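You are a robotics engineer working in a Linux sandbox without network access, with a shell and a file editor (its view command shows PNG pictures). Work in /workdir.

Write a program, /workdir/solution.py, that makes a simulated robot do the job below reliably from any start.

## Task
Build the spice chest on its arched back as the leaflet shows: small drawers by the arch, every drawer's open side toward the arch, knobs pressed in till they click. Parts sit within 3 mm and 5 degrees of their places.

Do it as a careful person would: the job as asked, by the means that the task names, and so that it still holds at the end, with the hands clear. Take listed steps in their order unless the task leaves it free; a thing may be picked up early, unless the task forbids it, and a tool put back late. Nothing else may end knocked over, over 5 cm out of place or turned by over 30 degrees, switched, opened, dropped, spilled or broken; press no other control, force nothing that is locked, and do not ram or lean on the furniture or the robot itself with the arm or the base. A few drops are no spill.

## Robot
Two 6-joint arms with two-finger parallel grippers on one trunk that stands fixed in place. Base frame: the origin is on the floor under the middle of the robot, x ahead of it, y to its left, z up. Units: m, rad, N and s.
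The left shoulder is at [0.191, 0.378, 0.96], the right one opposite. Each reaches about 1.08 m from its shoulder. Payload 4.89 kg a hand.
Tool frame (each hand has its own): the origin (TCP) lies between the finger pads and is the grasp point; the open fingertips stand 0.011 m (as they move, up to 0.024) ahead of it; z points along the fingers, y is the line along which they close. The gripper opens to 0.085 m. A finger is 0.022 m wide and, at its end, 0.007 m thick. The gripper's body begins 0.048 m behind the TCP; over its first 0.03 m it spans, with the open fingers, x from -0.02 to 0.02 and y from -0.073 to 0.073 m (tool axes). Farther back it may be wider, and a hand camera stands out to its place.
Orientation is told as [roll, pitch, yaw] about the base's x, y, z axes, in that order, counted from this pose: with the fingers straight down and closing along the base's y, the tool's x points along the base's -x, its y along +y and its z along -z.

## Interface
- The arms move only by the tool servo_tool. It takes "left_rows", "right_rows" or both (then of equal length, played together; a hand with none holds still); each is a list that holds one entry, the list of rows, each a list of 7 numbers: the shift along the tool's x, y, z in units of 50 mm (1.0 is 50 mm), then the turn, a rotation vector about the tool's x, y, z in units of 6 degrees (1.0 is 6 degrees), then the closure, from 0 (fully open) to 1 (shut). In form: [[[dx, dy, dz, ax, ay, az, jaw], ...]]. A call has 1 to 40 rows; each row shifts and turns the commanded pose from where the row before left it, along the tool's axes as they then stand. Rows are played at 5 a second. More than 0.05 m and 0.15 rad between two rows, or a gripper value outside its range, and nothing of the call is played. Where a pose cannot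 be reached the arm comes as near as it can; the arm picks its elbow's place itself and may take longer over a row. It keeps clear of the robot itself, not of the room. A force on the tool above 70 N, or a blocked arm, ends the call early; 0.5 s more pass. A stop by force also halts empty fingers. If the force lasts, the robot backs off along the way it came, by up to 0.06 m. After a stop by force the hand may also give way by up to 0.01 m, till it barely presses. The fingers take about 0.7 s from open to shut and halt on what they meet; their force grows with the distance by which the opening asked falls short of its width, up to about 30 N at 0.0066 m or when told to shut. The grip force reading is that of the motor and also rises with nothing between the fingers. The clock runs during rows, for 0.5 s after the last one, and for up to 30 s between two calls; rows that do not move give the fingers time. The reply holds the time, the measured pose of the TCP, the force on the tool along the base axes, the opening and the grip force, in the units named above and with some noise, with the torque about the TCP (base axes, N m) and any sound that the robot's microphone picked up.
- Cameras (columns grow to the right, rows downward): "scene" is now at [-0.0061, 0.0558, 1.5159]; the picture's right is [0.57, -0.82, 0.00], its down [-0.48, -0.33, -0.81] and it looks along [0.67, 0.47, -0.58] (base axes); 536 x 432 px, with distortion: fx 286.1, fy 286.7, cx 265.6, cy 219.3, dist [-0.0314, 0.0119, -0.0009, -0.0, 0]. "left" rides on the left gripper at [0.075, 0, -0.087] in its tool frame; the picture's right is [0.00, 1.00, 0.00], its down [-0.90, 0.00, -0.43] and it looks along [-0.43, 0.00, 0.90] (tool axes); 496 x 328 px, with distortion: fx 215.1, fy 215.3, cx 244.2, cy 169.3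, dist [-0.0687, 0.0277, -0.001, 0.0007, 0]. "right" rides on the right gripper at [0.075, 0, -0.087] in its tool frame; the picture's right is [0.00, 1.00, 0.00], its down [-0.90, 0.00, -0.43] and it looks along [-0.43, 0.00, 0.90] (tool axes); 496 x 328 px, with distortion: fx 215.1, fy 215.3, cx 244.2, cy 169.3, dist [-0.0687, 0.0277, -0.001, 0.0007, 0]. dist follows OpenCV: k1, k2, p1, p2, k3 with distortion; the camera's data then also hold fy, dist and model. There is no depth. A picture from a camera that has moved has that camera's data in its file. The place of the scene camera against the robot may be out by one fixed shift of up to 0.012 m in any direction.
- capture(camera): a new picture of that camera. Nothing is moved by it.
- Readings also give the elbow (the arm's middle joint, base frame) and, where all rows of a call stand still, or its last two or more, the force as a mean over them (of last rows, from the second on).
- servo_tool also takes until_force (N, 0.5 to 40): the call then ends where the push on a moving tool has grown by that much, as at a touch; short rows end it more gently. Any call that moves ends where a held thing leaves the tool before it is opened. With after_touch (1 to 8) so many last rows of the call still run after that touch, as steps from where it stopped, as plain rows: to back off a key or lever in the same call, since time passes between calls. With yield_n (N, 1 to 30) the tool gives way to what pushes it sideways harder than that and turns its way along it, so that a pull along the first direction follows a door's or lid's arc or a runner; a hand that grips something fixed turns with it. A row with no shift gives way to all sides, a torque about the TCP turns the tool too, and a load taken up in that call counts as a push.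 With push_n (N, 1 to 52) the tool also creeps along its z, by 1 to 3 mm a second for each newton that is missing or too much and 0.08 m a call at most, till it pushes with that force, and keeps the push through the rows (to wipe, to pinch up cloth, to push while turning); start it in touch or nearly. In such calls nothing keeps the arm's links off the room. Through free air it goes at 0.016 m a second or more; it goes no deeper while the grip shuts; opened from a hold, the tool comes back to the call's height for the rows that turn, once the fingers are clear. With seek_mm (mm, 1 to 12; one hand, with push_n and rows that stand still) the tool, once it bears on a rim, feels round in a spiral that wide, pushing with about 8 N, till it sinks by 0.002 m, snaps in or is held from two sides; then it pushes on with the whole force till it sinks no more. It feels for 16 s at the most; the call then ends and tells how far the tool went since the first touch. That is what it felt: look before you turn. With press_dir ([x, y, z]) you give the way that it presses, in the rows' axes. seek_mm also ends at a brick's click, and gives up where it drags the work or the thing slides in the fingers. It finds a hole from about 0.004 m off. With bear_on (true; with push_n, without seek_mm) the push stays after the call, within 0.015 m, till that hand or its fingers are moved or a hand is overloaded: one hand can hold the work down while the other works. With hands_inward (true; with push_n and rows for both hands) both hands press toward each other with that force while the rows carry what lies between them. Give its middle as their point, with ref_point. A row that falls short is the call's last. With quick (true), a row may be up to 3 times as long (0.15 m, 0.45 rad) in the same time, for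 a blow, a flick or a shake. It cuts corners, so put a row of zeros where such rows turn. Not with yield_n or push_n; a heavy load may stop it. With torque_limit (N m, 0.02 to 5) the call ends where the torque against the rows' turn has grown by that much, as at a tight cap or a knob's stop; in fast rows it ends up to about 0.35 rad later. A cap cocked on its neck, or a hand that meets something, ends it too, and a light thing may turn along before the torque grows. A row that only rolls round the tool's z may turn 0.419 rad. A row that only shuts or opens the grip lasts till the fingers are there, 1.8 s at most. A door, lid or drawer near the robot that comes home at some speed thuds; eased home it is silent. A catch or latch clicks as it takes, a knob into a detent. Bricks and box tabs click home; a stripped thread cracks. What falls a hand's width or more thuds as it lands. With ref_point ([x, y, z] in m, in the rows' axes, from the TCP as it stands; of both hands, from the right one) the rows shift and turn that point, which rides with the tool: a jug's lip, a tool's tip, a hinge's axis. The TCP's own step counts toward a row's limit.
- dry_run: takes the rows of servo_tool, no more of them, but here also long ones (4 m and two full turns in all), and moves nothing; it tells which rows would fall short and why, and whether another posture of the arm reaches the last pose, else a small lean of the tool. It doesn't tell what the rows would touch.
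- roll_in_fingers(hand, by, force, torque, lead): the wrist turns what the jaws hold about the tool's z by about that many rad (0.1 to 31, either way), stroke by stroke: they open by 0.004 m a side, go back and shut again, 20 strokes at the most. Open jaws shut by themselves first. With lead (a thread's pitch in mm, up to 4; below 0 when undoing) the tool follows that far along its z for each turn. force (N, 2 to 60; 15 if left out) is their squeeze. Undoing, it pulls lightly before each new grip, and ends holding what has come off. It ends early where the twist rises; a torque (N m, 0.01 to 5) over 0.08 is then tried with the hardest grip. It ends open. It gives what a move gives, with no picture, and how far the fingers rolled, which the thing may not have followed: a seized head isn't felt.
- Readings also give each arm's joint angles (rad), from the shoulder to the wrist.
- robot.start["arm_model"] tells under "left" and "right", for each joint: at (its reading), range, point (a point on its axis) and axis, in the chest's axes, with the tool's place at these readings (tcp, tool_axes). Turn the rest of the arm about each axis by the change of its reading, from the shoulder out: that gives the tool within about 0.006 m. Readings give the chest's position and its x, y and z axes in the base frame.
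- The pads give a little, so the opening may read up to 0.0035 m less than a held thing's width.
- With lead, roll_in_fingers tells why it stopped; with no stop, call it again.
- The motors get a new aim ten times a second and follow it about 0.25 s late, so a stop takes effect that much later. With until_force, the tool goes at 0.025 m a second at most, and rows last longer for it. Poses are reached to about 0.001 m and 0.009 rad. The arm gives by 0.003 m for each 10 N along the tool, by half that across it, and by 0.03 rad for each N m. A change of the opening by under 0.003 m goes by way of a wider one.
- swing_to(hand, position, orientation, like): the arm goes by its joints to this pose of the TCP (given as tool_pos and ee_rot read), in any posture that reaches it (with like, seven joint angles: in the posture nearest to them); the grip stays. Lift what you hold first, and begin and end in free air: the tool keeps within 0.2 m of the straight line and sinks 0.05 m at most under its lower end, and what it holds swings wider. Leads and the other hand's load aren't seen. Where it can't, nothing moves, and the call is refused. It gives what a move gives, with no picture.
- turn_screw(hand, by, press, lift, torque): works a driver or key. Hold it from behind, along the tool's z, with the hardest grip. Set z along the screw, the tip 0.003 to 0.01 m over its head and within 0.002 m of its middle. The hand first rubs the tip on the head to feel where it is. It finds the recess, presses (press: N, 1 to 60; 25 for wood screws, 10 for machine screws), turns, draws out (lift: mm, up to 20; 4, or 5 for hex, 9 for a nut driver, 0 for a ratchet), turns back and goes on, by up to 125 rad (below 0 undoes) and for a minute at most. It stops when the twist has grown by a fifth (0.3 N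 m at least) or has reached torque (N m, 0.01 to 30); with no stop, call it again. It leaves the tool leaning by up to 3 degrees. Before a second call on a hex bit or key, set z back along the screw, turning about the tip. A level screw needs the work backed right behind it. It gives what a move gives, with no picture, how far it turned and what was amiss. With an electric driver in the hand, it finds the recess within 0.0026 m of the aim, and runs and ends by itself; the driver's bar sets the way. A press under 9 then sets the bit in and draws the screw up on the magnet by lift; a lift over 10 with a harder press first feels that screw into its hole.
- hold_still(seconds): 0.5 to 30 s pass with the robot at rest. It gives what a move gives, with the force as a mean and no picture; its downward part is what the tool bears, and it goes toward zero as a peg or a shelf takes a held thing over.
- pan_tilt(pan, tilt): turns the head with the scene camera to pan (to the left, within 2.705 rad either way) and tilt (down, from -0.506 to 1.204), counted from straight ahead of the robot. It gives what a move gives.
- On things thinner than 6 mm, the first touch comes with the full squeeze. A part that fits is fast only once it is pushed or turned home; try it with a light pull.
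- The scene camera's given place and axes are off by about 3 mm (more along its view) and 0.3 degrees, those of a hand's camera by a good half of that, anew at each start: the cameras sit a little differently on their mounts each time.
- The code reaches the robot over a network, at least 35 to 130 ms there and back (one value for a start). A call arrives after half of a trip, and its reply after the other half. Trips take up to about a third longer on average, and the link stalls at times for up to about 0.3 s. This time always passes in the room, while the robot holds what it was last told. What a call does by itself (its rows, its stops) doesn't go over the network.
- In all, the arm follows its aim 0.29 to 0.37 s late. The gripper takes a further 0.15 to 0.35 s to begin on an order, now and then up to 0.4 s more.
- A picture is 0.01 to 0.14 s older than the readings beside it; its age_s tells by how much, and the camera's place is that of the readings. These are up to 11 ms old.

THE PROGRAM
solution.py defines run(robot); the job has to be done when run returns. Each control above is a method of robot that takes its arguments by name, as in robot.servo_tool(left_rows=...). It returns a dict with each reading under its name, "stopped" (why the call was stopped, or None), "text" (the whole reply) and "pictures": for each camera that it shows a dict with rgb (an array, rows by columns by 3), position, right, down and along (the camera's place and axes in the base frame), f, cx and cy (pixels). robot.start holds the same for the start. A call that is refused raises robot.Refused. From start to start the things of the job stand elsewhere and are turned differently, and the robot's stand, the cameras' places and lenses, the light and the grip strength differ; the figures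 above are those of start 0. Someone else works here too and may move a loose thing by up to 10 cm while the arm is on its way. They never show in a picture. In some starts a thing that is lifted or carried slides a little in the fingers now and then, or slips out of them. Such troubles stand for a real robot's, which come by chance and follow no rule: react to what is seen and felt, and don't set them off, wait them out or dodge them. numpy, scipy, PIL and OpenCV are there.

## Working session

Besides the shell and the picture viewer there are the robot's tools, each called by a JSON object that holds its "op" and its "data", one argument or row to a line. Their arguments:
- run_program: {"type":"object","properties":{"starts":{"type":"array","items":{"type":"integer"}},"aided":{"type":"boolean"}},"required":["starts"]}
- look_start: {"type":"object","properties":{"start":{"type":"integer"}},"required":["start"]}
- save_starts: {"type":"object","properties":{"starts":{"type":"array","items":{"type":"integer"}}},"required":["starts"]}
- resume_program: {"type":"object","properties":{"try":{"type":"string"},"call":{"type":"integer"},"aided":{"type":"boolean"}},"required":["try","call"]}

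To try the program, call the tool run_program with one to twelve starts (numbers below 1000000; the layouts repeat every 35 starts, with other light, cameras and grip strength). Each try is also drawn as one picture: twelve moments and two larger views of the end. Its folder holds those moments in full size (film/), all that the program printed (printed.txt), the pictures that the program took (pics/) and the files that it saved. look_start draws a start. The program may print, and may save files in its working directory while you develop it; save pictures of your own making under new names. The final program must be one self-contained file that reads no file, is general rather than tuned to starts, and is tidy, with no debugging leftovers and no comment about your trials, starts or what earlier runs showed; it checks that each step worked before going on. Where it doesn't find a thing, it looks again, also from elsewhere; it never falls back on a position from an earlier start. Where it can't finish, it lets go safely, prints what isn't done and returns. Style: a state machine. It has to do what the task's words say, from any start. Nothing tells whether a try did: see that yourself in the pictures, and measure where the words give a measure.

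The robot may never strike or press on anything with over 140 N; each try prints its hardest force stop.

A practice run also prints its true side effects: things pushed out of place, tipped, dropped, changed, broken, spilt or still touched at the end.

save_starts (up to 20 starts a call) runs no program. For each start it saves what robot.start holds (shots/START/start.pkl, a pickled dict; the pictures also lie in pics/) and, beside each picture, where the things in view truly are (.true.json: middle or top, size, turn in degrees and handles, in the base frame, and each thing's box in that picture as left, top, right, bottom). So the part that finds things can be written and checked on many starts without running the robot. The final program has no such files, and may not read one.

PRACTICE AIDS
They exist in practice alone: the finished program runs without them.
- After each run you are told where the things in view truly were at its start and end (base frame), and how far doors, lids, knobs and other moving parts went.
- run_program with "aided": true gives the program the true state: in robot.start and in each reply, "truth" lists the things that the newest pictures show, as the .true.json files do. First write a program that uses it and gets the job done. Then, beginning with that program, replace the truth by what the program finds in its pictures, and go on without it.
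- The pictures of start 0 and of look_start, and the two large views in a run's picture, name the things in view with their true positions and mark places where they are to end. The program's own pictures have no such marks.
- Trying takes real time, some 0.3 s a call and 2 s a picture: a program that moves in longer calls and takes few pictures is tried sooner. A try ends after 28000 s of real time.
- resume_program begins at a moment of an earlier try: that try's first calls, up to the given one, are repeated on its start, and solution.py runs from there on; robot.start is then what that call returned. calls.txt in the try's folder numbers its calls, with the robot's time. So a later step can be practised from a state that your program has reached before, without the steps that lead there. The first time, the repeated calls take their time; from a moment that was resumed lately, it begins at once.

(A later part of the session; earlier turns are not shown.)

{"op": "run_program", "data": {
  "starts": [109,110,111,112,113,114,115,116,117,118,119,120]
}}

```text
start 109: the program ran to its end; ended at 887 s after 493 calls; force stops 0; side effects: none; picture: runs/035_start109/film.png
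truly, at the start (base frame, m): arched chest back middle [0.891, -0.047, 0.75], turned -90.0 degrees; chest side middle [0.705, 0.212, 0.781], turned -180.0 degrees; chest side middle [0.75, 0.212, 0.781], turned -180.0 degrees; plain dovetailed board middle [0.795, 0.212, 0.781], turned -90.0 degrees; grooved dovetailed board middle [0.84, 0.212, 0.781], turned -90.0 degrees; chest shelf board middle [0.885, 0.212, 0.781], turned -90.0 degrees; chest divider middle [0.93, 0.257, 0.781], turned 0.0 degrees; chest divider middle [0.93, 0.167, 0.781], turned 0.0 degrees; wide spice drawer middle [0.711, -0.362, 0.775], turned -69.0 degrees; small spice drawer middle [0.732, -0.154, 0.775], turned -66.0 degrees; small spice drawer middle [0.839, -0.262, 0.775], turned 80.0 degrees; small spice drawer middle [0.822, -0.435, 0.775], turned 107.0 degrees; walnut drawer knob middle [0.973, -0.192, 0.755], turned -170.0 degrees; walnut drawer knob middle [0.926, -0.31, 0.767], turned -97.0 degrees; walnut drawer knob middle [0.96, -0.337, 0.755], turned -121.0 degrees; walnut drawer knob middle [0.988, -0.416, 0.755], turned 93.0 degrees
truly, at the end (base frame, m): arched chest back middle [0.755, -0.051, 0.75], turned -90.0 degrees; chest side middle [0.738, -0.151, 0.784], turned 90.0 degrees; chest side middle [0.739, 0.049, 0.784], turned -90.0 degrees; plain dovetailed board middle [0.676, -0.051, 0.784], turned 90.0 degrees; grooved dovetailed board middle [0.801, -0.051, 0.784], turned -90.0 degrees; chest shelf board middle [0.738, -0.051, 0.784], turned -90.0 degrees; chest divider middle [0.769, -0.018, 0.784], turned -90.0 degrees; chest divider middle [0.769, -0.084, 0.784], turned 90.0 degrees; wide spice drawer middle [0.708, -0.051, 0.784], turned -90.0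 degrees; small spice drawer middle [0.77, 0.015, 0.784], turned -90.0 degrees; small spice drawer middle [0.77, -0.05, 0.784], turned -90.0 degrees; small spice drawer middle [0.769, -0.116, 0.784], turned -90.0 degrees; walnut drawer knob middle [0.77, -0.05, 0.824], turned -169.0 degrees; walnut drawer knob middle [0.77, 0.015, 0.824], turned -97.0 degrees; walnut drawer knob middle [0.769, -0.116, 0.824], turned -122.0 degrees; walnut drawer knob middle [0.708, -0.051, 0.824], turned 92.0 degrees
The spice chest is built.

start 110: the program ran to its end; ended at 976 s after 523 calls; force stops 0; side effects: none; picture: runs/035_start110/film.png
truly, at the start (base frame, m): arched chest back middle [0.847, -0.048, 0.75], turned -107.0 degrees; chest side middle [0.655, 0.212, 0.781], turned -180.0 degrees; chest side middle [0.7, 0.212, 0.781], turned -180.0 degrees; plain dovetailed board middle [0.745, 0.212, 0.781], turned -90.0 degrees; grooved dovetailed board middle [0.79, 0.212, 0.781], turned -90.0 degrees; chest shelf board middle [0.835, 0.212, 0.781], turned -90.0 degrees; chest divider middle [0.88, 0.257, 0.781], turned 0.0 degrees; chest divider middle [0.88, 0.167, 0.781], turned 0.0 degrees; wide spice drawer middle [0.652, -0.294, 0.775], turned 85.0 degrees; small spice drawer middle [0.738, -0.224, 0.775], turned -101.0 degrees; small spice drawer middle [0.759, -0.328, 0.775], turned 37.0 degrees; small spice drawer middle [0.792, -0.502, 0.775], turned -67.0 degrees; walnut drawer knob middle [0.839, -0.243, 0.767], turned -89.0 degrees; walnut drawer knob middle [0.923, -0.278, 0.755], turned -89.0 degrees; walnut drawer knob middle [0.901, -0.335, 0.755], turned 170.0 degrees; walnut drawer knob middle [0.894, -0.462, 0.755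], turned 43.0 degrees
truly, at the end (base frame, m): arched chest back middle [0.744, -0.049, 0.75], turned -108.0 degrees; chest side middle [0.697, -0.139, 0.784], turned 72.0 degrees; chest side middle [0.759, 0.051, 0.784], turned -108.0 degrees; plain dovetailed board middle [0.669, -0.024, 0.784], turned -108.0 degrees; grooved dovetailed board middle [0.787, -0.063, 0.784], turned -108.0 degrees; chest shelf board middle [0.728, -0.043, 0.784], turned -108.0 degrees; chest divider middle [0.767, -0.022, 0.784], turned -108.0 degrees; chest divider middle [0.746, -0.084, 0.784], turned 72.0 degrees; wide spice drawer middle [0.699, -0.035, 0.784], turned -108.0 degrees; small spice drawer middle [0.778, 0.009, 0.784], turned -108.0 degrees; small spice drawer middle [0.736, -0.115, 0.784], turned -109.0 degrees; small spice drawer middle [0.758, -0.053, 0.784], turned -108.0 degrees; walnut drawer knob middle [0.778, 0.009, 0.824], turned -85.0 degrees; walnut drawer knob middle [0.699, -0.035, 0.824], turned -84.0 degrees; walnut drawer knob middle [0.758, -0.053, 0.824], turned 174.0 degrees; walnut drawer knob middle [0.736, -0.115, 0.824], turned 50.0 degrees
carry: the side slipped from the fingers
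The spice chest is built.

start 111: the program ran to its end; ended at 796 s after 433 calls; force stops 0; side effects: none; picture: runs/035_start111/film.png
truly, at the start (base frame, m): arched chest back middle [0.752, -0.041, 0.75], turned -103.0 degrees; chest side middle [0.655, 0.212, 0.781], turned -180.0 degrees; chest side middle [0.7, 0.212, 0.781], turned -180.0 degrees; plain dovetailed board middle [0.745, 0.212, 0.781], turned -90.0 degrees; grooved dovetailed board middle [0.79, 0.212, 0.781], turned -90.0 degrees; chest shelf board middle [0.835, 0.212, 0.781], turned -90.0 degrees; chest divider middle [0.88, 0.257, 0.781], turned 0.0 degrees; chest divider middle [0.88, 0.167, 0.781], turned 0.0 degrees; wide spice drawer middle [0.655, -0.287, 0.775], turned -98.0 degrees; small spice drawer middle [0.743, -0.214, 0.775], turned -95.0 degrees; small spice drawer middle [0.741, -0.328, 0.775], turned 82.0 degrees; small spice drawer middle [0.736, -0.478, 0.775], turned 20.0 degrees; walnut drawer knob middle [0.912, -0.21, 0.755], turned -114.0 degrees; walnut drawer knob middle [0.807, -0.276, 0.748], turned 113.0 degrees; walnut drawer knob middle [0.965, -0.346, 0.755], turned 39.0 degrees; walnut drawer knob middle [0.924, -0.441, 0.755], turned -42.0 degrees
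truly, at the end (base frame, m): arched chest back middle [0.752, -0.041, 0.75], turned -103.0 degrees; chest side middle [0.714, -0.135, 0.784], turned 77.0 degrees; chest side middle [0.758, 0.06, 0.784], turned -103.0 degrees; plain dovetailed board middle [0.676, -0.024, 0.784], turned 77.0 degrees; grooved dovetailed board middle [0.797, -0.051, 0.784], turned -103.0 degrees; chest shelf board middle [0.736, -0.037, 0.784], turned -103.0 degrees; chest divider middle [0.773, -0.012, 0.784], turned -103.0 degrees; chest divider middle [0.759, -0.076, 0.784], turned -103.0 degrees; wide spice drawer middle [0.707, -0.031, 0.784], turned -103.0 degrees; small spice drawer middle [0.767, -0.043, 0.784], turned -103.0 degrees; small spice drawer middle [0.753, -0.107, 0.784], turned -103.0 degrees; small spice drawer middle [0.781, 0.019, 0.784], turned -103.0 degrees; walnut drawer knob middle [0.753, -0.107, 0.824], turned -104.0 degrees; walnut drawer knob middle [0.781, 0.019, 0.824], turned 44.0 degrees; walnut drawer knob middle [0.707, -0.031, 0.824], turned 45.0 degrees; walnut drawer knob middle [0.767, -0.043, 0.824], turned -32.0 degrees
The spice chest is built.

start 112: the program ran to its end; ended at 944 s after 546 calls; force stops 0; side effects: none; picture: runs/035_start112/film.png
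truly, at the start (base frame, m): arched chest back middle [0.828, -0.03, 0.75], turned -179.0 degrees; chest side middle [0.655, 0.212, 0.781], turned -180.0 degrees; chest side middle [0.7, 0.212, 0.781], turned -180.0 degrees; plain dovetailed board middle [0.745, 0.212, 0.781], turned -90.0 degrees; grooved dovetailed board middle [0.79, 0.212, 0.781], turned -90.0 degrees; chest shelf board middle [0.835, 0.212, 0.781], turned -90.0 degrees; chest divider middle [0.88, 0.257, 0.781], turned 0.0 degrees; chest divider middle [0.88, 0.167, 0.781], turned 0.0 degrees; wide spice drawer middle [0.658, -0.28, 0.775], turned 72.0 degrees; small spice drawer middle [0.774, -0.209, 0.775], turned 38.0 degrees; small spice drawer middle [0.765, -0.333, 0.775], turned 68.0 degrees; small spice drawer middle [0.777, -0.438, 0.775], turned -156.0 degrees; walnut drawer knob middle [0.897, -0.241, 0.755], turned 107.0 degrees; walnut drawer knob middle [0.9, -0.288, 0.755], turned 105.0 degrees; walnut drawer knob middle [0.892, -0.338, 0.755], turned 71.0 degrees; walnut drawer knob middle [0.903, -0.382, 0.748], turned -92.0 degrees
truly, at the end (base frame, m): arched chest back middle [0.738, -0.031, 0.75], turned -178.0 degrees; chest side middle [0.637, -0.016, 0.784], turned 2.0 degrees; chest side middle [0.837, -0.011, 0.784], turned -178.0 degrees; plain dovetailed board middle [0.735, 0.049, 0.784], turned -178.0 degrees; grooved dovetailed board middle [0.739, -0.076, 0.784], turned -178.0 degrees; chest shelf board middle [0.737, -0.013, 0.784], turned -178.0 degrees; chest divider middle [0.771, -0.044, 0.784], turned -178.0 degrees; chest divider middle [0.706, -0.044, 0.784], turned 2.0 degrees; wide spice drawer middle [0.737, 0.017, 0.784], turned -178.0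 degrees; small spice drawer middle [0.673, -0.046, 0.784], turned -178.0 degrees; small spice drawer middle [0.804, -0.042, 0.784], turned -178.0 degrees; small spice drawer middle [0.739, -0.044, 0.784], turned -178.0 degrees; walnut drawer knob middle [0.673, -0.046, 0.824], turned 108.0 degrees; walnut drawer knob middle [0.739, -0.044, 0.824], turned 104.0 degrees; walnut drawer knob middle [0.804, -0.042, 0.824], turned 73.0 degrees; walnut drawer knob middle [0.737, 0.017, 0.824], turned 15.0 degrees
enter: the side does not find its way in
The spice chest is built.

start 113: the program ran to its end; ended at 873 s after 499 calls; force stops 0; side effects: none; picture: runs/035_start113/film.png
truly, at the start (base frame, m): arched chest back middle [0.828, 0.04, 0.75], turned -99.0 degrees; chest side middle [0.705, 0.312, 0.781], turned -180.0 degrees; chest side middle [0.75, 0.312, 0.781], turned -180.0 degrees; plain dovetailed board middle [0.795, 0.312, 0.781], turned -90.0 degrees; grooved dovetailed board middle [0.84, 0.312, 0.781], turned -90.0 degrees; chest shelf board middle [0.885, 0.312, 0.781], turned -90.0 degrees; chest divider middle [0.93, 0.357, 0.781], turned 0.0 degrees; chest divider middle [0.93, 0.267, 0.781], turned 0.0 degrees; wide spice drawer middle [0.698, -0.242, 0.775], turned -87.0 degrees; small spice drawer middle [0.8, -0.137, 0.775], turned -121.0 degrees; small spice drawer middle [0.783, -0.24, 0.775], turned -103.0 degrees; small spice drawer middle [0.824, -0.352, 0.775], turned -129.0 degrees; walnut drawer knob middle [1.004, -0.173, 0.755], turned -115.0 degrees; walnut drawer knob middle [0.895, -0.172, 0.767], turned -85.0 degrees; walnut drawer knob middle [0.947, -0.208, 0.748], turned -103.0 degrees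; walnut drawer knob middle [0.952, -0.285, 0.755], turned 167.0 degrees
truly, at the end (base frame, m): arched chest back middle [0.782, 0.055, 0.75], turned -99.0 degrees; chest side middle [0.749, -0.041, 0.784], turned 81.0 degrees; chest side middle [0.781, 0.157, 0.784], turned -99.0 degrees; plain dovetailed board middle [0.703, 0.068, 0.784], turned -99.0 degrees; grooved dovetailed board middle [0.827, 0.048, 0.784], turned -99.0 degrees; chest shelf board middle [0.765, 0.058, 0.784], turned -99.0 degrees; chest divider middle [0.801, 0.085, 0.784], turned -100.0 degrees; chest divider middle [0.789, 0.021, 0.784], turned 81.0 degrees; wide spice drawer middle [0.735, 0.063, 0.784], turned -99.0 degrees; small spice drawer middle [0.785, -0.011, 0.784], turned -99.0 degrees; small spice drawer middle [0.806, 0.117, 0.784], turned -99.0 degrees; small spice drawer middle [0.795, 0.053, 0.784], turned -99.0 degrees; walnut drawer knob middle [0.795, 0.053, 0.824], turned -124.0 degrees; walnut drawer knob middle [0.806, 0.117, 0.824], turned -95.0 degrees; walnut drawer knob middle [0.735, 0.063, 0.824], turned -156.0 degrees; walnut drawer knob middle [0.785, -0.011, 0.824], turned 156.0 degrees
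The spice chest is built.

start 114: the program ran to its end; ended at 953 s after 534 calls; force stops 0; side effects: none; picture: runs/035_start114/film.png
truly, at the start (base frame, m): arched chest back middle [0.832, -0.044, 0.75], turned -104.0 degrees; chest side middle [0.655, 0.212, 0.781], turned -180.0 degrees; chest side middle [0.7, 0.212, 0.781], turned -180.0 degrees; plain dovetailed board middle [0.745, 0.212, 0.781], turned -90.0 degrees; grooved dovetailed board middle [0.79, 0.212, 0.781], turned -90.0 degrees; chest shelf board middle [0.835, 0.212, 0.781], turned -90.0 degrees; chest divider middle [0.88, 0.257, 0.781], turned 0.0 degrees; chest divider middle [0.88, 0.167, 0.781], turned 0.0 degrees; wide spice drawer middle [0.662, -0.259, 0.775], turned -88.0 degrees; small spice drawer middle [0.824, -0.259, 0.775], turned -75.0 degrees; small spice drawer middle [0.765, -0.353, 0.775], turned 169.0 degrees; small spice drawer middle [0.703, -0.459, 0.775], turned 151.0 degrees; walnut drawer knob middle [0.896, -0.241, 0.767], turned -86.0 degrees; walnut drawer knob middle [0.94, -0.289, 0.755], turned 164.0 degrees; walnut drawer knob middle [0.857, -0.321, 0.748], turned 159.0 degrees; walnut drawer knob middle [0.9, -0.46, 0.755], turned -150.0 degrees
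truly, at the end (base frame, m): arched chest back middle [0.742, -0.043, 0.75], turned -104.0 degrees; chest side middle [0.75, 0.058, 0.784], turned -104.0 degrees; chest side middle [0.701, -0.137, 0.784], turned 76.0 degrees; plain dovetailed board middle [0.665, -0.025, 0.784], turned 76.0 degrees; grooved dovetailed board middle [0.786, -0.055, 0.784], turned -104.0 degrees; chest shelf board middle [0.726, -0.039, 0.784], turned -104.0 degrees; chest divider middle [0.763, -0.015, 0.784], turned -104.0 degrees; chest divider middle [0.747, -0.079, 0.784], turned 76.0 degrees; wide spice drawer middle [0.696, -0.032, 0.784], turned -104.0 degrees; small spice drawer middle [0.756, -0.047, 0.784], turned -104.0 degrees; small spice drawer middle [0.739, -0.11, 0.784], turned -104.0 degrees; small spice drawer middle [0.771, 0.016, 0.784], turned -105.0 degrees; walnut drawer knob middle [0.739, -0.11, 0.824], turned -76.0 degrees; walnut drawer knob middle [0.696, -0.032, 0.824], turned 174.0 degrees; walnut drawer knob middle [0.771, 0.016, 0.824], turned 118.0 degrees; walnut drawer knob middle [0.756, -0.047, 0.824], turned -140.0 degrees
carry: the left arm stopped in row 7 (left hand): the held thing left the tool; the commanded pose is now the measured one
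carry: the left arm stopped in row 20 (left hand): the held thing left the tool; the commanded pose is now the measured one
The spice chest is built.

start 115: the program ran to its end; ended at 899 s after 504 calls; force stops 0; side effects: none; picture: runs/035_start115/film.png
truly, at the start (base frame, m): arched chest back middle [0.813, 0.072, 0.75], turned -82.0 degrees; chest side middle [0.705, 0.312, 0.781], turned -180.0 degrees; chest side middle [0.75, 0.312, 0.781], turned -180.0 degrees; plain dovetailed board middle [0.795, 0.312, 0.781], turned -90.0 degrees; grooved dovetailed board middle [0.84, 0.312, 0.781], turned -90.0 degrees; chest shelf board middle [0.885, 0.312, 0.781], turned -90.0 degrees; chest divider middle [0.93, 0.357, 0.781], turned 0.0 degrees; chest divider middle [0.93, 0.267, 0.781], turned 0.0 degrees; wide spice drawer middle [0.697, -0.217, 0.775], turned -90.0 degrees; small spice drawer middle [0.807, -0.145, 0.775], turned -84.0 degrees; small spice drawer middle [0.795, -0.282, 0.775], turned -53.0 degrees; small spice drawer middle [0.83, -0.377, 0.775], turned -146.0 degrees; walnut drawer knob middle [0.962, -0.15, 0.755], turned -73.0 degrees; walnut drawer knob middle [0.964, -0.237, 0.755], turned -76.0 degrees; walnut drawer knob middle [0.958, -0.362, 0.755], turned 157.0 degrees; knob block middle [0.885, -0.165, 0.751], turned -91.0 degrees
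truly, at the end (base frame, m): arched chest back middle [0.752, 0.056, 0.75], turned -82.0 degrees; chest side middle [0.749, -0.045, 0.784], turned 98.0 degrees; chest side middle [0.722, 0.153, 0.784], turned -82.0 degrees; plain dovetailed board middle [0.673, 0.046, 0.784], turned 98.0 degrees; grooved dovetailed board middle [0.797, 0.062, 0.784], turned -82.0 degrees; chest shelf board middle [0.735, 0.053, 0.784], turned -82.0 degrees; chest divider middle [0.762, 0.09, 0.784], turned -82.0 degrees; chest divider middle [0.771, 0.025, 0.784], turned 98.0 degrees; wide spice drawer middle [0.705, 0.05, 0.784], turned -82.0 degrees; small spice drawer middle [0.775, -0.007, 0.784], turned -83.0 degrees; small spice drawer middle [0.758, 0.122, 0.784], turned -82.0 degrees; small spice drawer middle [0.766, 0.057, 0.784], turned -82.0 degrees; walnut drawer knob middle [0.766, 0.057, 0.824], turned -66.0 degrees; walnut drawer knob middle [0.758, 0.122, 0.824], turned -82.0 degrees; walnut drawer knob middle [0.705, 0.05, 0.824], turned -67.0 degrees; walnut drawer knob middle [0.775, -0.007, 0.824], turned 164.0 degrees
carry: the right arm stopped in row 18 (right hand): the held thing left the tool; the commanded pose is now the measured one
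The spice chest is built.

start 116: the program ran to its end; ended at 857 s after 461 calls; force stops 0; side effects: none; picture: runs/035_start116/film.png
truly, at the start (base frame, m): arched chest back middle [0.83, 0.011, 0.75], turned -72.0 degrees; chest side middle [0.655, 0.262, 0.781], turned -180.0 degrees; chest side middle [0.7, 0.262, 0.781], turned -180.0 degrees; plain dovetailed board middle [0.745, 0.262, 0.781], turned -90.0 degrees; grooved dovetailed board middle [0.79, 0.262, 0.781], turned -90.0 degrees; chest shelf board middle [0.835, 0.262, 0.781], turned -90.0 degrees; chest divider middle [0.88, 0.307, 0.781], turned 0.0 degrees; chest divider middle [0.88, 0.217, 0.781], turned 0.0 degrees; wide spice drawer middle [0.646, -0.266, 0.775], turned -95.0 degrees; small spice drawer middle [0.632, -0.119, 0.775], turned -87.0 degrees; small spice drawer middle [0.739, -0.231, 0.775], turned 106.0 degrees; small spice drawer middle [0.744, -0.347, 0.775], turned 174.0 degrees; walnut drawer knob middle [0.932, -0.18, 0.755], turned -148.0 degrees; walnut drawer knob middle [0.838, -0.195, 0.755], turned -96.0 degrees; walnut drawer knob middle [0.818, -0.271, 0.755], turned -87.0 degrees; walnut drawer knob middle [0.912, -0.391, 0.755], turned 52.0 degrees
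truly, at the end (base frame, m): arched chest back middle [0.755, -0.003, 0.75], turned -72.0 degrees; chest side middle [0.769, -0.103, 0.784], turned 108.0 degrees; chest side middle [0.708, 0.088, 0.784], turned -72.0 degrees; plain dovetailed board middle [0.679, -0.026, 0.784], turned 107.0 degrees; grooved dovetailed board middle [0.798, 0.011, 0.784], turned -73.0 degrees; chest shelf board middle [0.739, -0.008, 0.784], turned -72.0 degrees; chest divider middle [0.759, 0.033, 0.784], turned -72.0 degrees; chest divider middle [0.778, -0.029, 0.784], turned 108.0 degrees; wide spice drawer middle [0.709, -0.016, 0.784], turned -72.0 degrees; small spice drawer middle [0.748, 0.064, 0.784], turned -73.0 degrees; small spice drawer middle [0.788, -0.061, 0.784], turned -73.0 degrees; small spice drawer middle [0.768, 0.002, 0.784], turned -72.0 degrees; walnut drawer knob middle [0.768, 0.002, 0.824], turned -153.0 degrees; walnut drawer knob middle [0.748, 0.064, 0.824], turned -104.0 degrees; walnut drawer knob middle [0.709, -0.016, 0.824], turned -92.0 degrees; walnut drawer knob middle [0.788, -0.061, 0.824], turned 48.0 degrees
The spice chest is built.

start 117: the program ran to its end; ended at 951 s after 509 calls; force stops 0; side effects: none; picture: runs/035_start117/film.png
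truly, at the start (base frame, m): arched chest back middle [0.78, 0.116, 0.75], turned 179.0 degrees; chest side middle [0.655, 0.362, 0.781], turned -180.0 degrees; chest side middle [0.7, 0.362, 0.781], turned -180.0 degrees; plain dovetailed board middle [0.745, 0.362, 0.781], turned -90.0 degrees; grooved dovetailed board middle [0.79, 0.362, 0.781], turned -90.0 degrees; chest shelf board middle [0.835, 0.362, 0.781], turned -90.0 degrees; chest divider middle [0.88, 0.407, 0.781], turned 0.0 degrees; chest divider middle [0.88, 0.317, 0.781], turned 0.0 degrees; wide spice drawer middle [0.66, -0.209, 0.775], turned -80.0 degrees; small spice drawer middle [0.753, -0.033, 0.775], turned -119.0 degrees; small spice drawer middle [0.766, -0.181, 0.775], turned 87.0 degrees; small spice drawer middle [0.825, -0.363, 0.775], turned 83.0 degrees; walnut drawer knob middle [0.881, -0.097, 0.748], turned 39.0 degrees; walnut drawer knob middle [0.9, -0.148, 0.755], turned 71.0 degrees; walnut drawer knob middle [0.945, -0.174, 0.755], turned -149.0 degrees; walnut drawer knob middle [0.868, -0.259, 0.748], turned 174.0 degrees
truly, at the end (base frame, m): arched chest back middle [0.75, 0.129, 0.75], turned 180.0 degrees; chest side middle [0.65, 0.146, 0.784], turned 0.0 degrees; chest side middle [0.85, 0.145, 0.784], turned 180.0 degrees; plain dovetailed board middle [0.75, 0.207, 0.784], turned 180.0 degrees; grooved dovetailed board middle [0.749, 0.083, 0.784], turned 180.0 degrees; chest shelf board middle [0.75, 0.146, 0.784], turned 180.0 degrees; chest divider middle [0.783, 0.115, 0.784], turned 180.0 degrees; chest divider middle [0.717, 0.116, 0.784], turned 180.0 degrees; wide spice drawer middle [0.75, 0.177, 0.784], turned 180.0 degrees; small spice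 drawer middle [0.815, 0.114, 0.784], turned 180.0 degrees; small spice drawer middle [0.684, 0.116, 0.784], turned 179.0 degrees; small spice drawer middle [0.749, 0.115, 0.784], turned 180.0 degrees; walnut drawer knob middle [0.75, 0.177, 0.824], turned 11.0 degrees; walnut drawer knob middle [0.684, 0.116, 0.824], turned 72.0 degrees; walnut drawer knob middle [0.749, 0.115, 0.824], turned -149.0 degrees; walnut drawer knob middle [0.815, 0.114, 0.824], turned -106.0 degrees
The spice chest is built.

start 118: the program ran to its end; ended at 830 s after 470 calls; force stops 0; side effects: none; picture: runs/035_start118/film.png
truly, at the start (base frame, m): arched chest back middle [0.827, 0.027, 0.75], turned -84.0 degrees; chest side middle [0.655, 0.262, 0.781], turned -180.0 degrees; chest side middle [0.7, 0.262, 0.781], turned -180.0 degrees; plain dovetailed board middle [0.745, 0.262, 0.781], turned -90.0 degrees; grooved dovetailed board middle [0.79, 0.262, 0.781], turned -90.0 degrees; chest shelf board middle [0.835, 0.262, 0.781], turned -90.0 degrees; chest divider middle [0.88, 0.307, 0.781], turned 0.0 degrees; chest divider middle [0.88, 0.217, 0.781], turned 0.0 degrees; wide spice drawer middle [0.66, -0.3, 0.775], turned -96.0 degrees; small spice drawer middle [0.73, -0.142, 0.775], turned 158.0 degrees; small spice drawer middle [0.767, -0.227, 0.775], turned -159.0 degrees; small spice drawer middle [0.789, -0.436, 0.775], turned 155.0 degrees; walnut drawer knob middle [0.851, -0.135, 0.755], turned 24.0 degrees; walnut drawer knob middle [0.924, -0.232, 0.755], turned -173.0 degrees; walnut drawer knob middle [0.938, -0.291, 0.755], turned -83.0 degrees; walnut drawer knob middle [0.906, -0.33, 0.755], turned 109.0 degrees
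truly, at the end (base frame, m): arched chest back middle [0.798, 0.012, 0.75], turned -84.0 degrees; chest side middle [0.792, -0.09, 0.784], turned 97.0 degrees; chest side middle [0.77, 0.109, 0.784], turned -84.0 degrees; plain dovetailed board middle [0.719, 0.002, 0.784], turned 96.0 degrees; grooved dovetailed board middle [0.842, 0.017, 0.784], turned -83.0 degrees; chest shelf board middle [0.781, 0.01, 0.784], turned -84.0 degrees; chest divider middle [0.807, 0.046, 0.784], turned -84.0 degrees; chest divider middle [0.815, -0.018, 0.784], turned 96.0 degrees; wide spice drawer middle [0.75, 0.007, 0.784], turned -84.0 degrees; small spice drawer middle [0.804, 0.079, 0.784], turned -83.0 degrees; small spice drawer middle [0.819, -0.05, 0.784], turned -83.0 degrees; small spice drawer middle [0.811, 0.014, 0.784], turned -83.0 degrees; walnut drawer knob middle [0.804, 0.079, 0.824], turned 75.0 degrees; walnut drawer knob middle [0.811, 0.014, 0.824], turned -165.0 degrees; walnut drawer knob middle [0.75, 0.007, 0.824], turned -75.0 degrees; walnut drawer knob middle [0.819, -0.05, 0.824], turned 108.0 degrees
The spice chest is built.

start 119: the program ran to its end; ended at 1029 s after 537 calls; force stops 0; side effects: none; picture: runs/035_start119/film.png
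truly, at the start (base frame, m): arched chest back middle [0.787, 0.048, 0.75], turned 179.0 degrees; chest side middle [0.655, 0.262, 0.781], turned -180.0 degrees; chest side middle [0.7, 0.262, 0.781], turned -180.0 degrees; plain dovetailed board middle [0.745, 0.262, 0.781], turned -90.0 degrees; grooved dovetailed board middle [0.79, 0.262, 0.781], turned -90.0 degrees; chest shelf board middle [0.835, 0.262, 0.781], turned -90.0 degrees; chest divider middle [0.88, 0.307, 0.781], turned 0.0 degrees; chest divider middle [0.88, 0.217, 0.781], turned 0.0 degrees; wide spice drawer middle [0.652, -0.319, 0.775], turned -104.0 degrees; small spice drawer middle [0.65, -0.117, 0.775], turned -67.0 degrees; small spice drawer middle [0.778, -0.191, 0.775], turned 90.0 degrees; small spice drawer middle [0.753, -0.377, 0.775], turned -161.0 degrees; walnut drawer knob middle [0.887, -0.134, 0.755], turned 149.0 degrees; walnut drawer knob middle [0.884, -0.24, 0.748], turned 112.0 degrees; walnut drawer knob middle [0.891, -0.321, 0.748], turned 20.0 degrees; walnut drawer knob middle [0.928, -0.33, 0.755], turned -17.0 degrees
truly, at the end (base frame, m): arched chest back middle [0.755, 0.032, 0.75], turned 179.0 degrees; chest side middle [0.656, 0.051, 0.784], turned -1.0 degrees; chest side middle [0.856, 0.046, 0.784], turned 179.0 degrees; plain dovetailed board middle [0.757, 0.11, 0.784], turned 179.0 degrees; grooved dovetailed board middle [0.754, -0.014, 0.784], turned 179.0 degrees; chest shelf board middle [0.756, 0.048, 0.784], turned 179.0 degrees; chest divider middle [0.787, 0.018, 0.784], turned -1.0 degrees; chest divider middle [0.722, 0.019, 0.784], turned 179.0 degrees; wide spice drawer middle [0.758, 0.079, 0.784], turned 179.0 degrees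; small spice drawer middle [0.82, 0.017, 0.784], turned 179.0 degrees; small spice drawer middle [0.754, 0.017, 0.784], turned 179.0 degrees; small spice drawer middle [0.69, 0.019, 0.784], turned 179.0 degrees; walnut drawer knob middle [0.82, 0.017, 0.824], turned 147.0 degrees; walnut drawer knob middle [0.758, 0.079, 0.824], turned 28.0 degrees; walnut drawer knob middle [0.754, 0.017, 0.824], turned 73.0 degrees; walnut drawer knob middle [0.69, 0.019, 0.824], turned -16.0 degrees
carry: the right arm stopped in row 8 (right hand): the held thing left the tool; the commanded pose is now the measured one
pick: the knob is no longer where it was
pick: the fingers did not close on the knob
The spice chest is built.

start 120: the program ran to its end; ended at 863 s after 491 calls; force stops 0; side effects: none; picture: runs/035_start120/film.png
truly, at the start (base frame, m): arched chest back middle [0.802, 0.062, 0.75], turned -78.0 degrees; chest side middle [0.655, 0.312, 0.781], turned -180.0 degrees; chest side middle [0.7, 0.312, 0.781], turned -180.0 degrees; plain dovetailed board middle [0.745, 0.312, 0.781], turned -90.0 degrees; grooved dovetailed board middle [0.79, 0.312, 0.781], turned -90.0 degrees; chest shelf board middle [0.835, 0.312, 0.781], turned -90.0 degrees; chest divider middle [0.88, 0.357, 0.781], turned 0.0 degrees; chest divider middle [0.88, 0.267, 0.781], turned 0.0 degrees; wide spice drawer middle [0.685, -0.239, 0.775], turned -93.0 degrees; small spice drawer middle [0.786, -0.134, 0.775], turned -83.0 degrees; small spice drawer middle [0.776, -0.218, 0.775], turned 92.0 degrees; small spice drawer middle [0.773, -0.323, 0.775], turned -78.0 degrees; walnut drawer knob middle [0.941, -0.1, 0.755], turned 50.0 degrees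; walnut drawer knob middle [0.945, -0.191, 0.755], turned 7.0 degrees; walnut drawer knob middle [0.958, -0.237, 0.755], turned -112.0 degrees; walnut drawer knob middle [0.93, -0.33, 0.755], turned 44.0 degrees
truly, at the end (base frame, m): arched chest back middle [0.803, 0.061, 0.75], turned -78.0 degrees; chest side middle [0.807, -0.041, 0.784], turned 102.0 degrees; chest side middle [0.766, 0.155, 0.784], turned -78.0 degrees; plain dovetailed board middle [0.726, 0.044, 0.784], turned 102.0 degrees; grooved dovetailed board middle [0.847, 0.07, 0.784], turned -78.0 degrees; chest shelf board middle [0.786, 0.057, 0.784], turned -78.0 degrees; chest divider middle [0.809, 0.096, 0.784], turned -78.0 degrees; chest divider middle [0.823, 0.031, 0.784], turned -79.0 degrees; wide spice drawer middle [0.756, 0.051, 0.784], turned -78.0 degrees; small spice drawer middle [0.816, 0.064, 0.784], turned -78.0 degrees; small spice drawer middle [0.83, -0.001, 0.784], turned -78.0 degrees; small spice drawer middle [0.802, 0.127, 0.784], turned -78.0 degrees; walnut drawer knob middle [0.83, -0.001, 0.824], turned 40.0 degrees; walnut drawer knob middle [0.816, 0.064, 0.824], turned -3.0 degrees; walnut drawer knob middle [0.756, 0.051, 0.824], turned -123.0 degrees; walnut drawer knob middle [0.802, 0.127, 0.824], turned 56.0 degrees
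The spice chest is built.
```

```bash
cd /workdir; wc -l dev/src/*; diff -r dev/src dev/src_035 && echo same; cat dev/final.sh; ls runs | tail -15; df -h /workdir | tail -1
```

```text
    17 dev/src/00_about.py
   158 dev/src/10_geometry.py
   204 dev/src/20_parts.py
   211 dev/src/30_arms.py
    95 dev/src/40_views.py
   130 dev/src/50_fitting.py
   187 dev/src/60_bench.py
   100 dev/src/65_strays.py
   401 dev/src/70_finding.py
   295 dev/src/80_grasps.py
   624 dev/src/90_job.py
  2422 total
same
#!/bin/sh
cd /workdir && cat dev/src/*.py > solution.py && python3 -c "import solution"
033_start98
033_start99
034_start106
035_start109
035_start110
035_start111
035_start112
035_start113
035_start114
035_start115
035_start116
035_start117
035_start118
035_start119
035_start120
/dev/vda        252G   11G   71G  14% /
```

```bash
cd /workdir; for s in 112 119; do echo == $s; grep -v '^  #' runs/035_start$s/log.txt | grep -n -B6 -A10 '^!!' | cut -c1-200; done
```

```text
== 112
73-   h [-1.3 -1.5 7.6]mm [-4 0 4]mrad 
74-   at [-0.2 0.4 16.9]mm [-2 -1 2]mrad slid [-1.0 0.4 -12.2]mm [9 -4 -5]mrad chest (737.5 -13.1 749.3) yaw -178.5 sup 0.82 278 0.97 329
75-   h [-1.2 1.5 7.6]mm [4 -2 -0]mrad 
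76-   at [-0.2 0.3 16.7]mm [5 -1 4]mrad slid [-1.0 0.4 -12.3]mm [10 -1 -4]mrad chest (736.2 -13.8 749.3) yaw -178.6 sup 0.83 280 0.96 329
77-   h [1.0 -1.1 7.4]mm [7 1 -5]mrad 
78-   at [0.2 0.4 17.9]mm [6 -3 -10]mrad slid [-0.8 0.5 -12.1]mm [11 -4 -3]mrad chest (737.4 -13.3 749.3) yaw -178.4 sup 0.81 281 0.93 335
79:!! enter: the side does not find its way in
80->> recover side cpu27
81->> choose side cpu27
82->> inspect side cpu27
83-   sits side -0.1 [-0.1 0.0 -0.2]mm [2 -1 -0]mrad sup 0.91 742 chest 0.94
84->> choose side cpu28
85->> dispatch side cpu28
86->> carry side cpu28
87->> align side cpu28
88-   at [0.2 -1.3 20.7]mm [-7 9 5]mrad slid [-0.3 -0.7 -7.5]mm [-8 4 2]mrad chest (737.2 -13.4 749.5) yaw -178.3 sup 0.91 430 0.95 602
89-   orient flip False [   0.   -552.3  -273.05 -278.74] (838.4 -10.2 805.1) yaw 91.93 tilt 0.65
--
324-   sits knob 0.1 [0.8 0.4 0.1]mm [1 0 -0]mrad sup 0.95 98 chest 0.76
325-   sits knob 0.2 [0.1 0.1 0.2]mm [0 1 -0]mrad sup 0.97 114 chest 0.76
326-   sits knob -0.1 [0.9 0.3 -0.1]mm [-0 0 0]mrad sup 0.97 110 chest 0.76
327-   sits knob 0.0 [-0.8 -0.3 0.0]mm [0 -1 0]mrad sup 0.97 104 chest 0.76
328->> choose None cpu52
329->> withdraw None cpu52
330:!! The spice chest is built.
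== 119
149->> choose small drawer cpu28
150->> select small drawer cpu28
151->> pick small drawer cpu28
152-   grasped small drawer right cost 0.00 (651.1 -116.7 774.6) yaw 112.40 tilt 0.30 w 0.0556 [-0.0 -0.6 -0.3]mm [1 -0 -3]mrad sup 0.91 102
153->> dispatch small drawer cpu28
154->> carry small drawer cpu28
155:!! carry: the right arm stopped in row 8 (right hand): the held thing left the tool; the commanded pose is now the measured one
156->> recover small drawer cpu29
157->> choose small drawer cpu29
158->> survey small drawer cpu29
159-   found small drawer (668.1 -62.5 772.9) yaw -113.34 tilt 82.18
160-   orient flip False [  0.   -44.04 -35.73  -8.32] (668.1 -62.5 772.9) yaw -113.34 tilt 82.18
161->> choose small drawer cpu30
162->> select small drawer cpu30
163->> pick small drawer cpu30
164-   grasped small drawer right cost 0.14 (667.3 -63.5 772.9) yaw -111.57 tilt 82.23 w 0.0492 [0.2 -0.2 -0.9]mm [-1 -1 -0]mrad sup 0.90 89
165->> dispatch small drawer cpu30
--
252-   h [0.7 -0.1 0.5]mm [-1 -2 -3]mrad 
253->> check knob cpu39
254-   sits knob 0.5 [0.7 0.1 0.5]mm [-0 1 0]mrad sup 0.89 64 chest 0.72
255->> choose knob cpu40
256->> select knob cpu40
257->> pick knob cpu41
258:!! pick: the knob is no longer where it was
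259->> recover knob cpu41
260->> choose knob cpu41
261->> survey knob cpu41
262-   found knob (891.2 -321.3 748.3) yaw 72.68 tilt 76.00
263-   found knob (884.6 -240.1 748.2) yaw 133.41 tilt 76.00
264->> choose knob cpu42
265->> select knob cpu42
266->> pick knob cpu42
267-   grasped knob right cost 1.10 (891.3 -320.9 748.4) yaw 71.23 tilt 76.00 w 0.0208 [0.4 0.2 -0.0]mm [0 -22 -5]mrad sup 0.70 147
268->> dispatch knob cpu42
--
276-   h [-0.3 1.1 -0.4]mm [-10 2 -3]mrad 
277->> check knob cpu43
278-   sits knob 0.6 [0.3 0.4 0.6]mm [-1 -0 -0]mrad sup 0.80 58 chest 0.65
279->> choose knob cpu43
280->> select knob cpu43
281->> pick knob cpu44
282:!! pick: the fingers did not close on the knob
283->> recover knob cpu44
284->> choose knob cpu44
285->> survey knob cpu44
286-   found knob (891.8 -238.9 748.2) yaw 88.96 tilt 76.00
287->> choose knob cpu45
288->> select knob cpu45
289->> pick knob cpu45
290-   grasped knob right cost 0.60 (892.4 -238.7 748.2) yaw 87.88 tilt 76.00 w 0.0203 [0.3 -0.1 0.6]mm [-0 -21 -5]mrad sup 0.77 166
291->> dispatch knob cpu46
292->> set_down knob cpu46
--
324-   sits knob 0.1 [0.1 0.4 0.1]mm [0 0 0]mrad sup 0.96 98 chest 0.79
325-   sits knob 0.4 [0.5 0.5 0.4]mm [2 1 0]mrad sup 0.96 114 chest 0.79
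326-   sits knob 0.3 [0.5 0.8 0.3]mm [-1 -1 -0]mrad sup 0.97 104 chest 0.79
327-   sits knob 0.3 [0.6 -1.2 0.3]mm [3 -0 0]mrad sup 0.97 110 chest 0.79
328->> choose None cpu50
329->> withdraw None cpu50
330:!! The spice chest is built.
```

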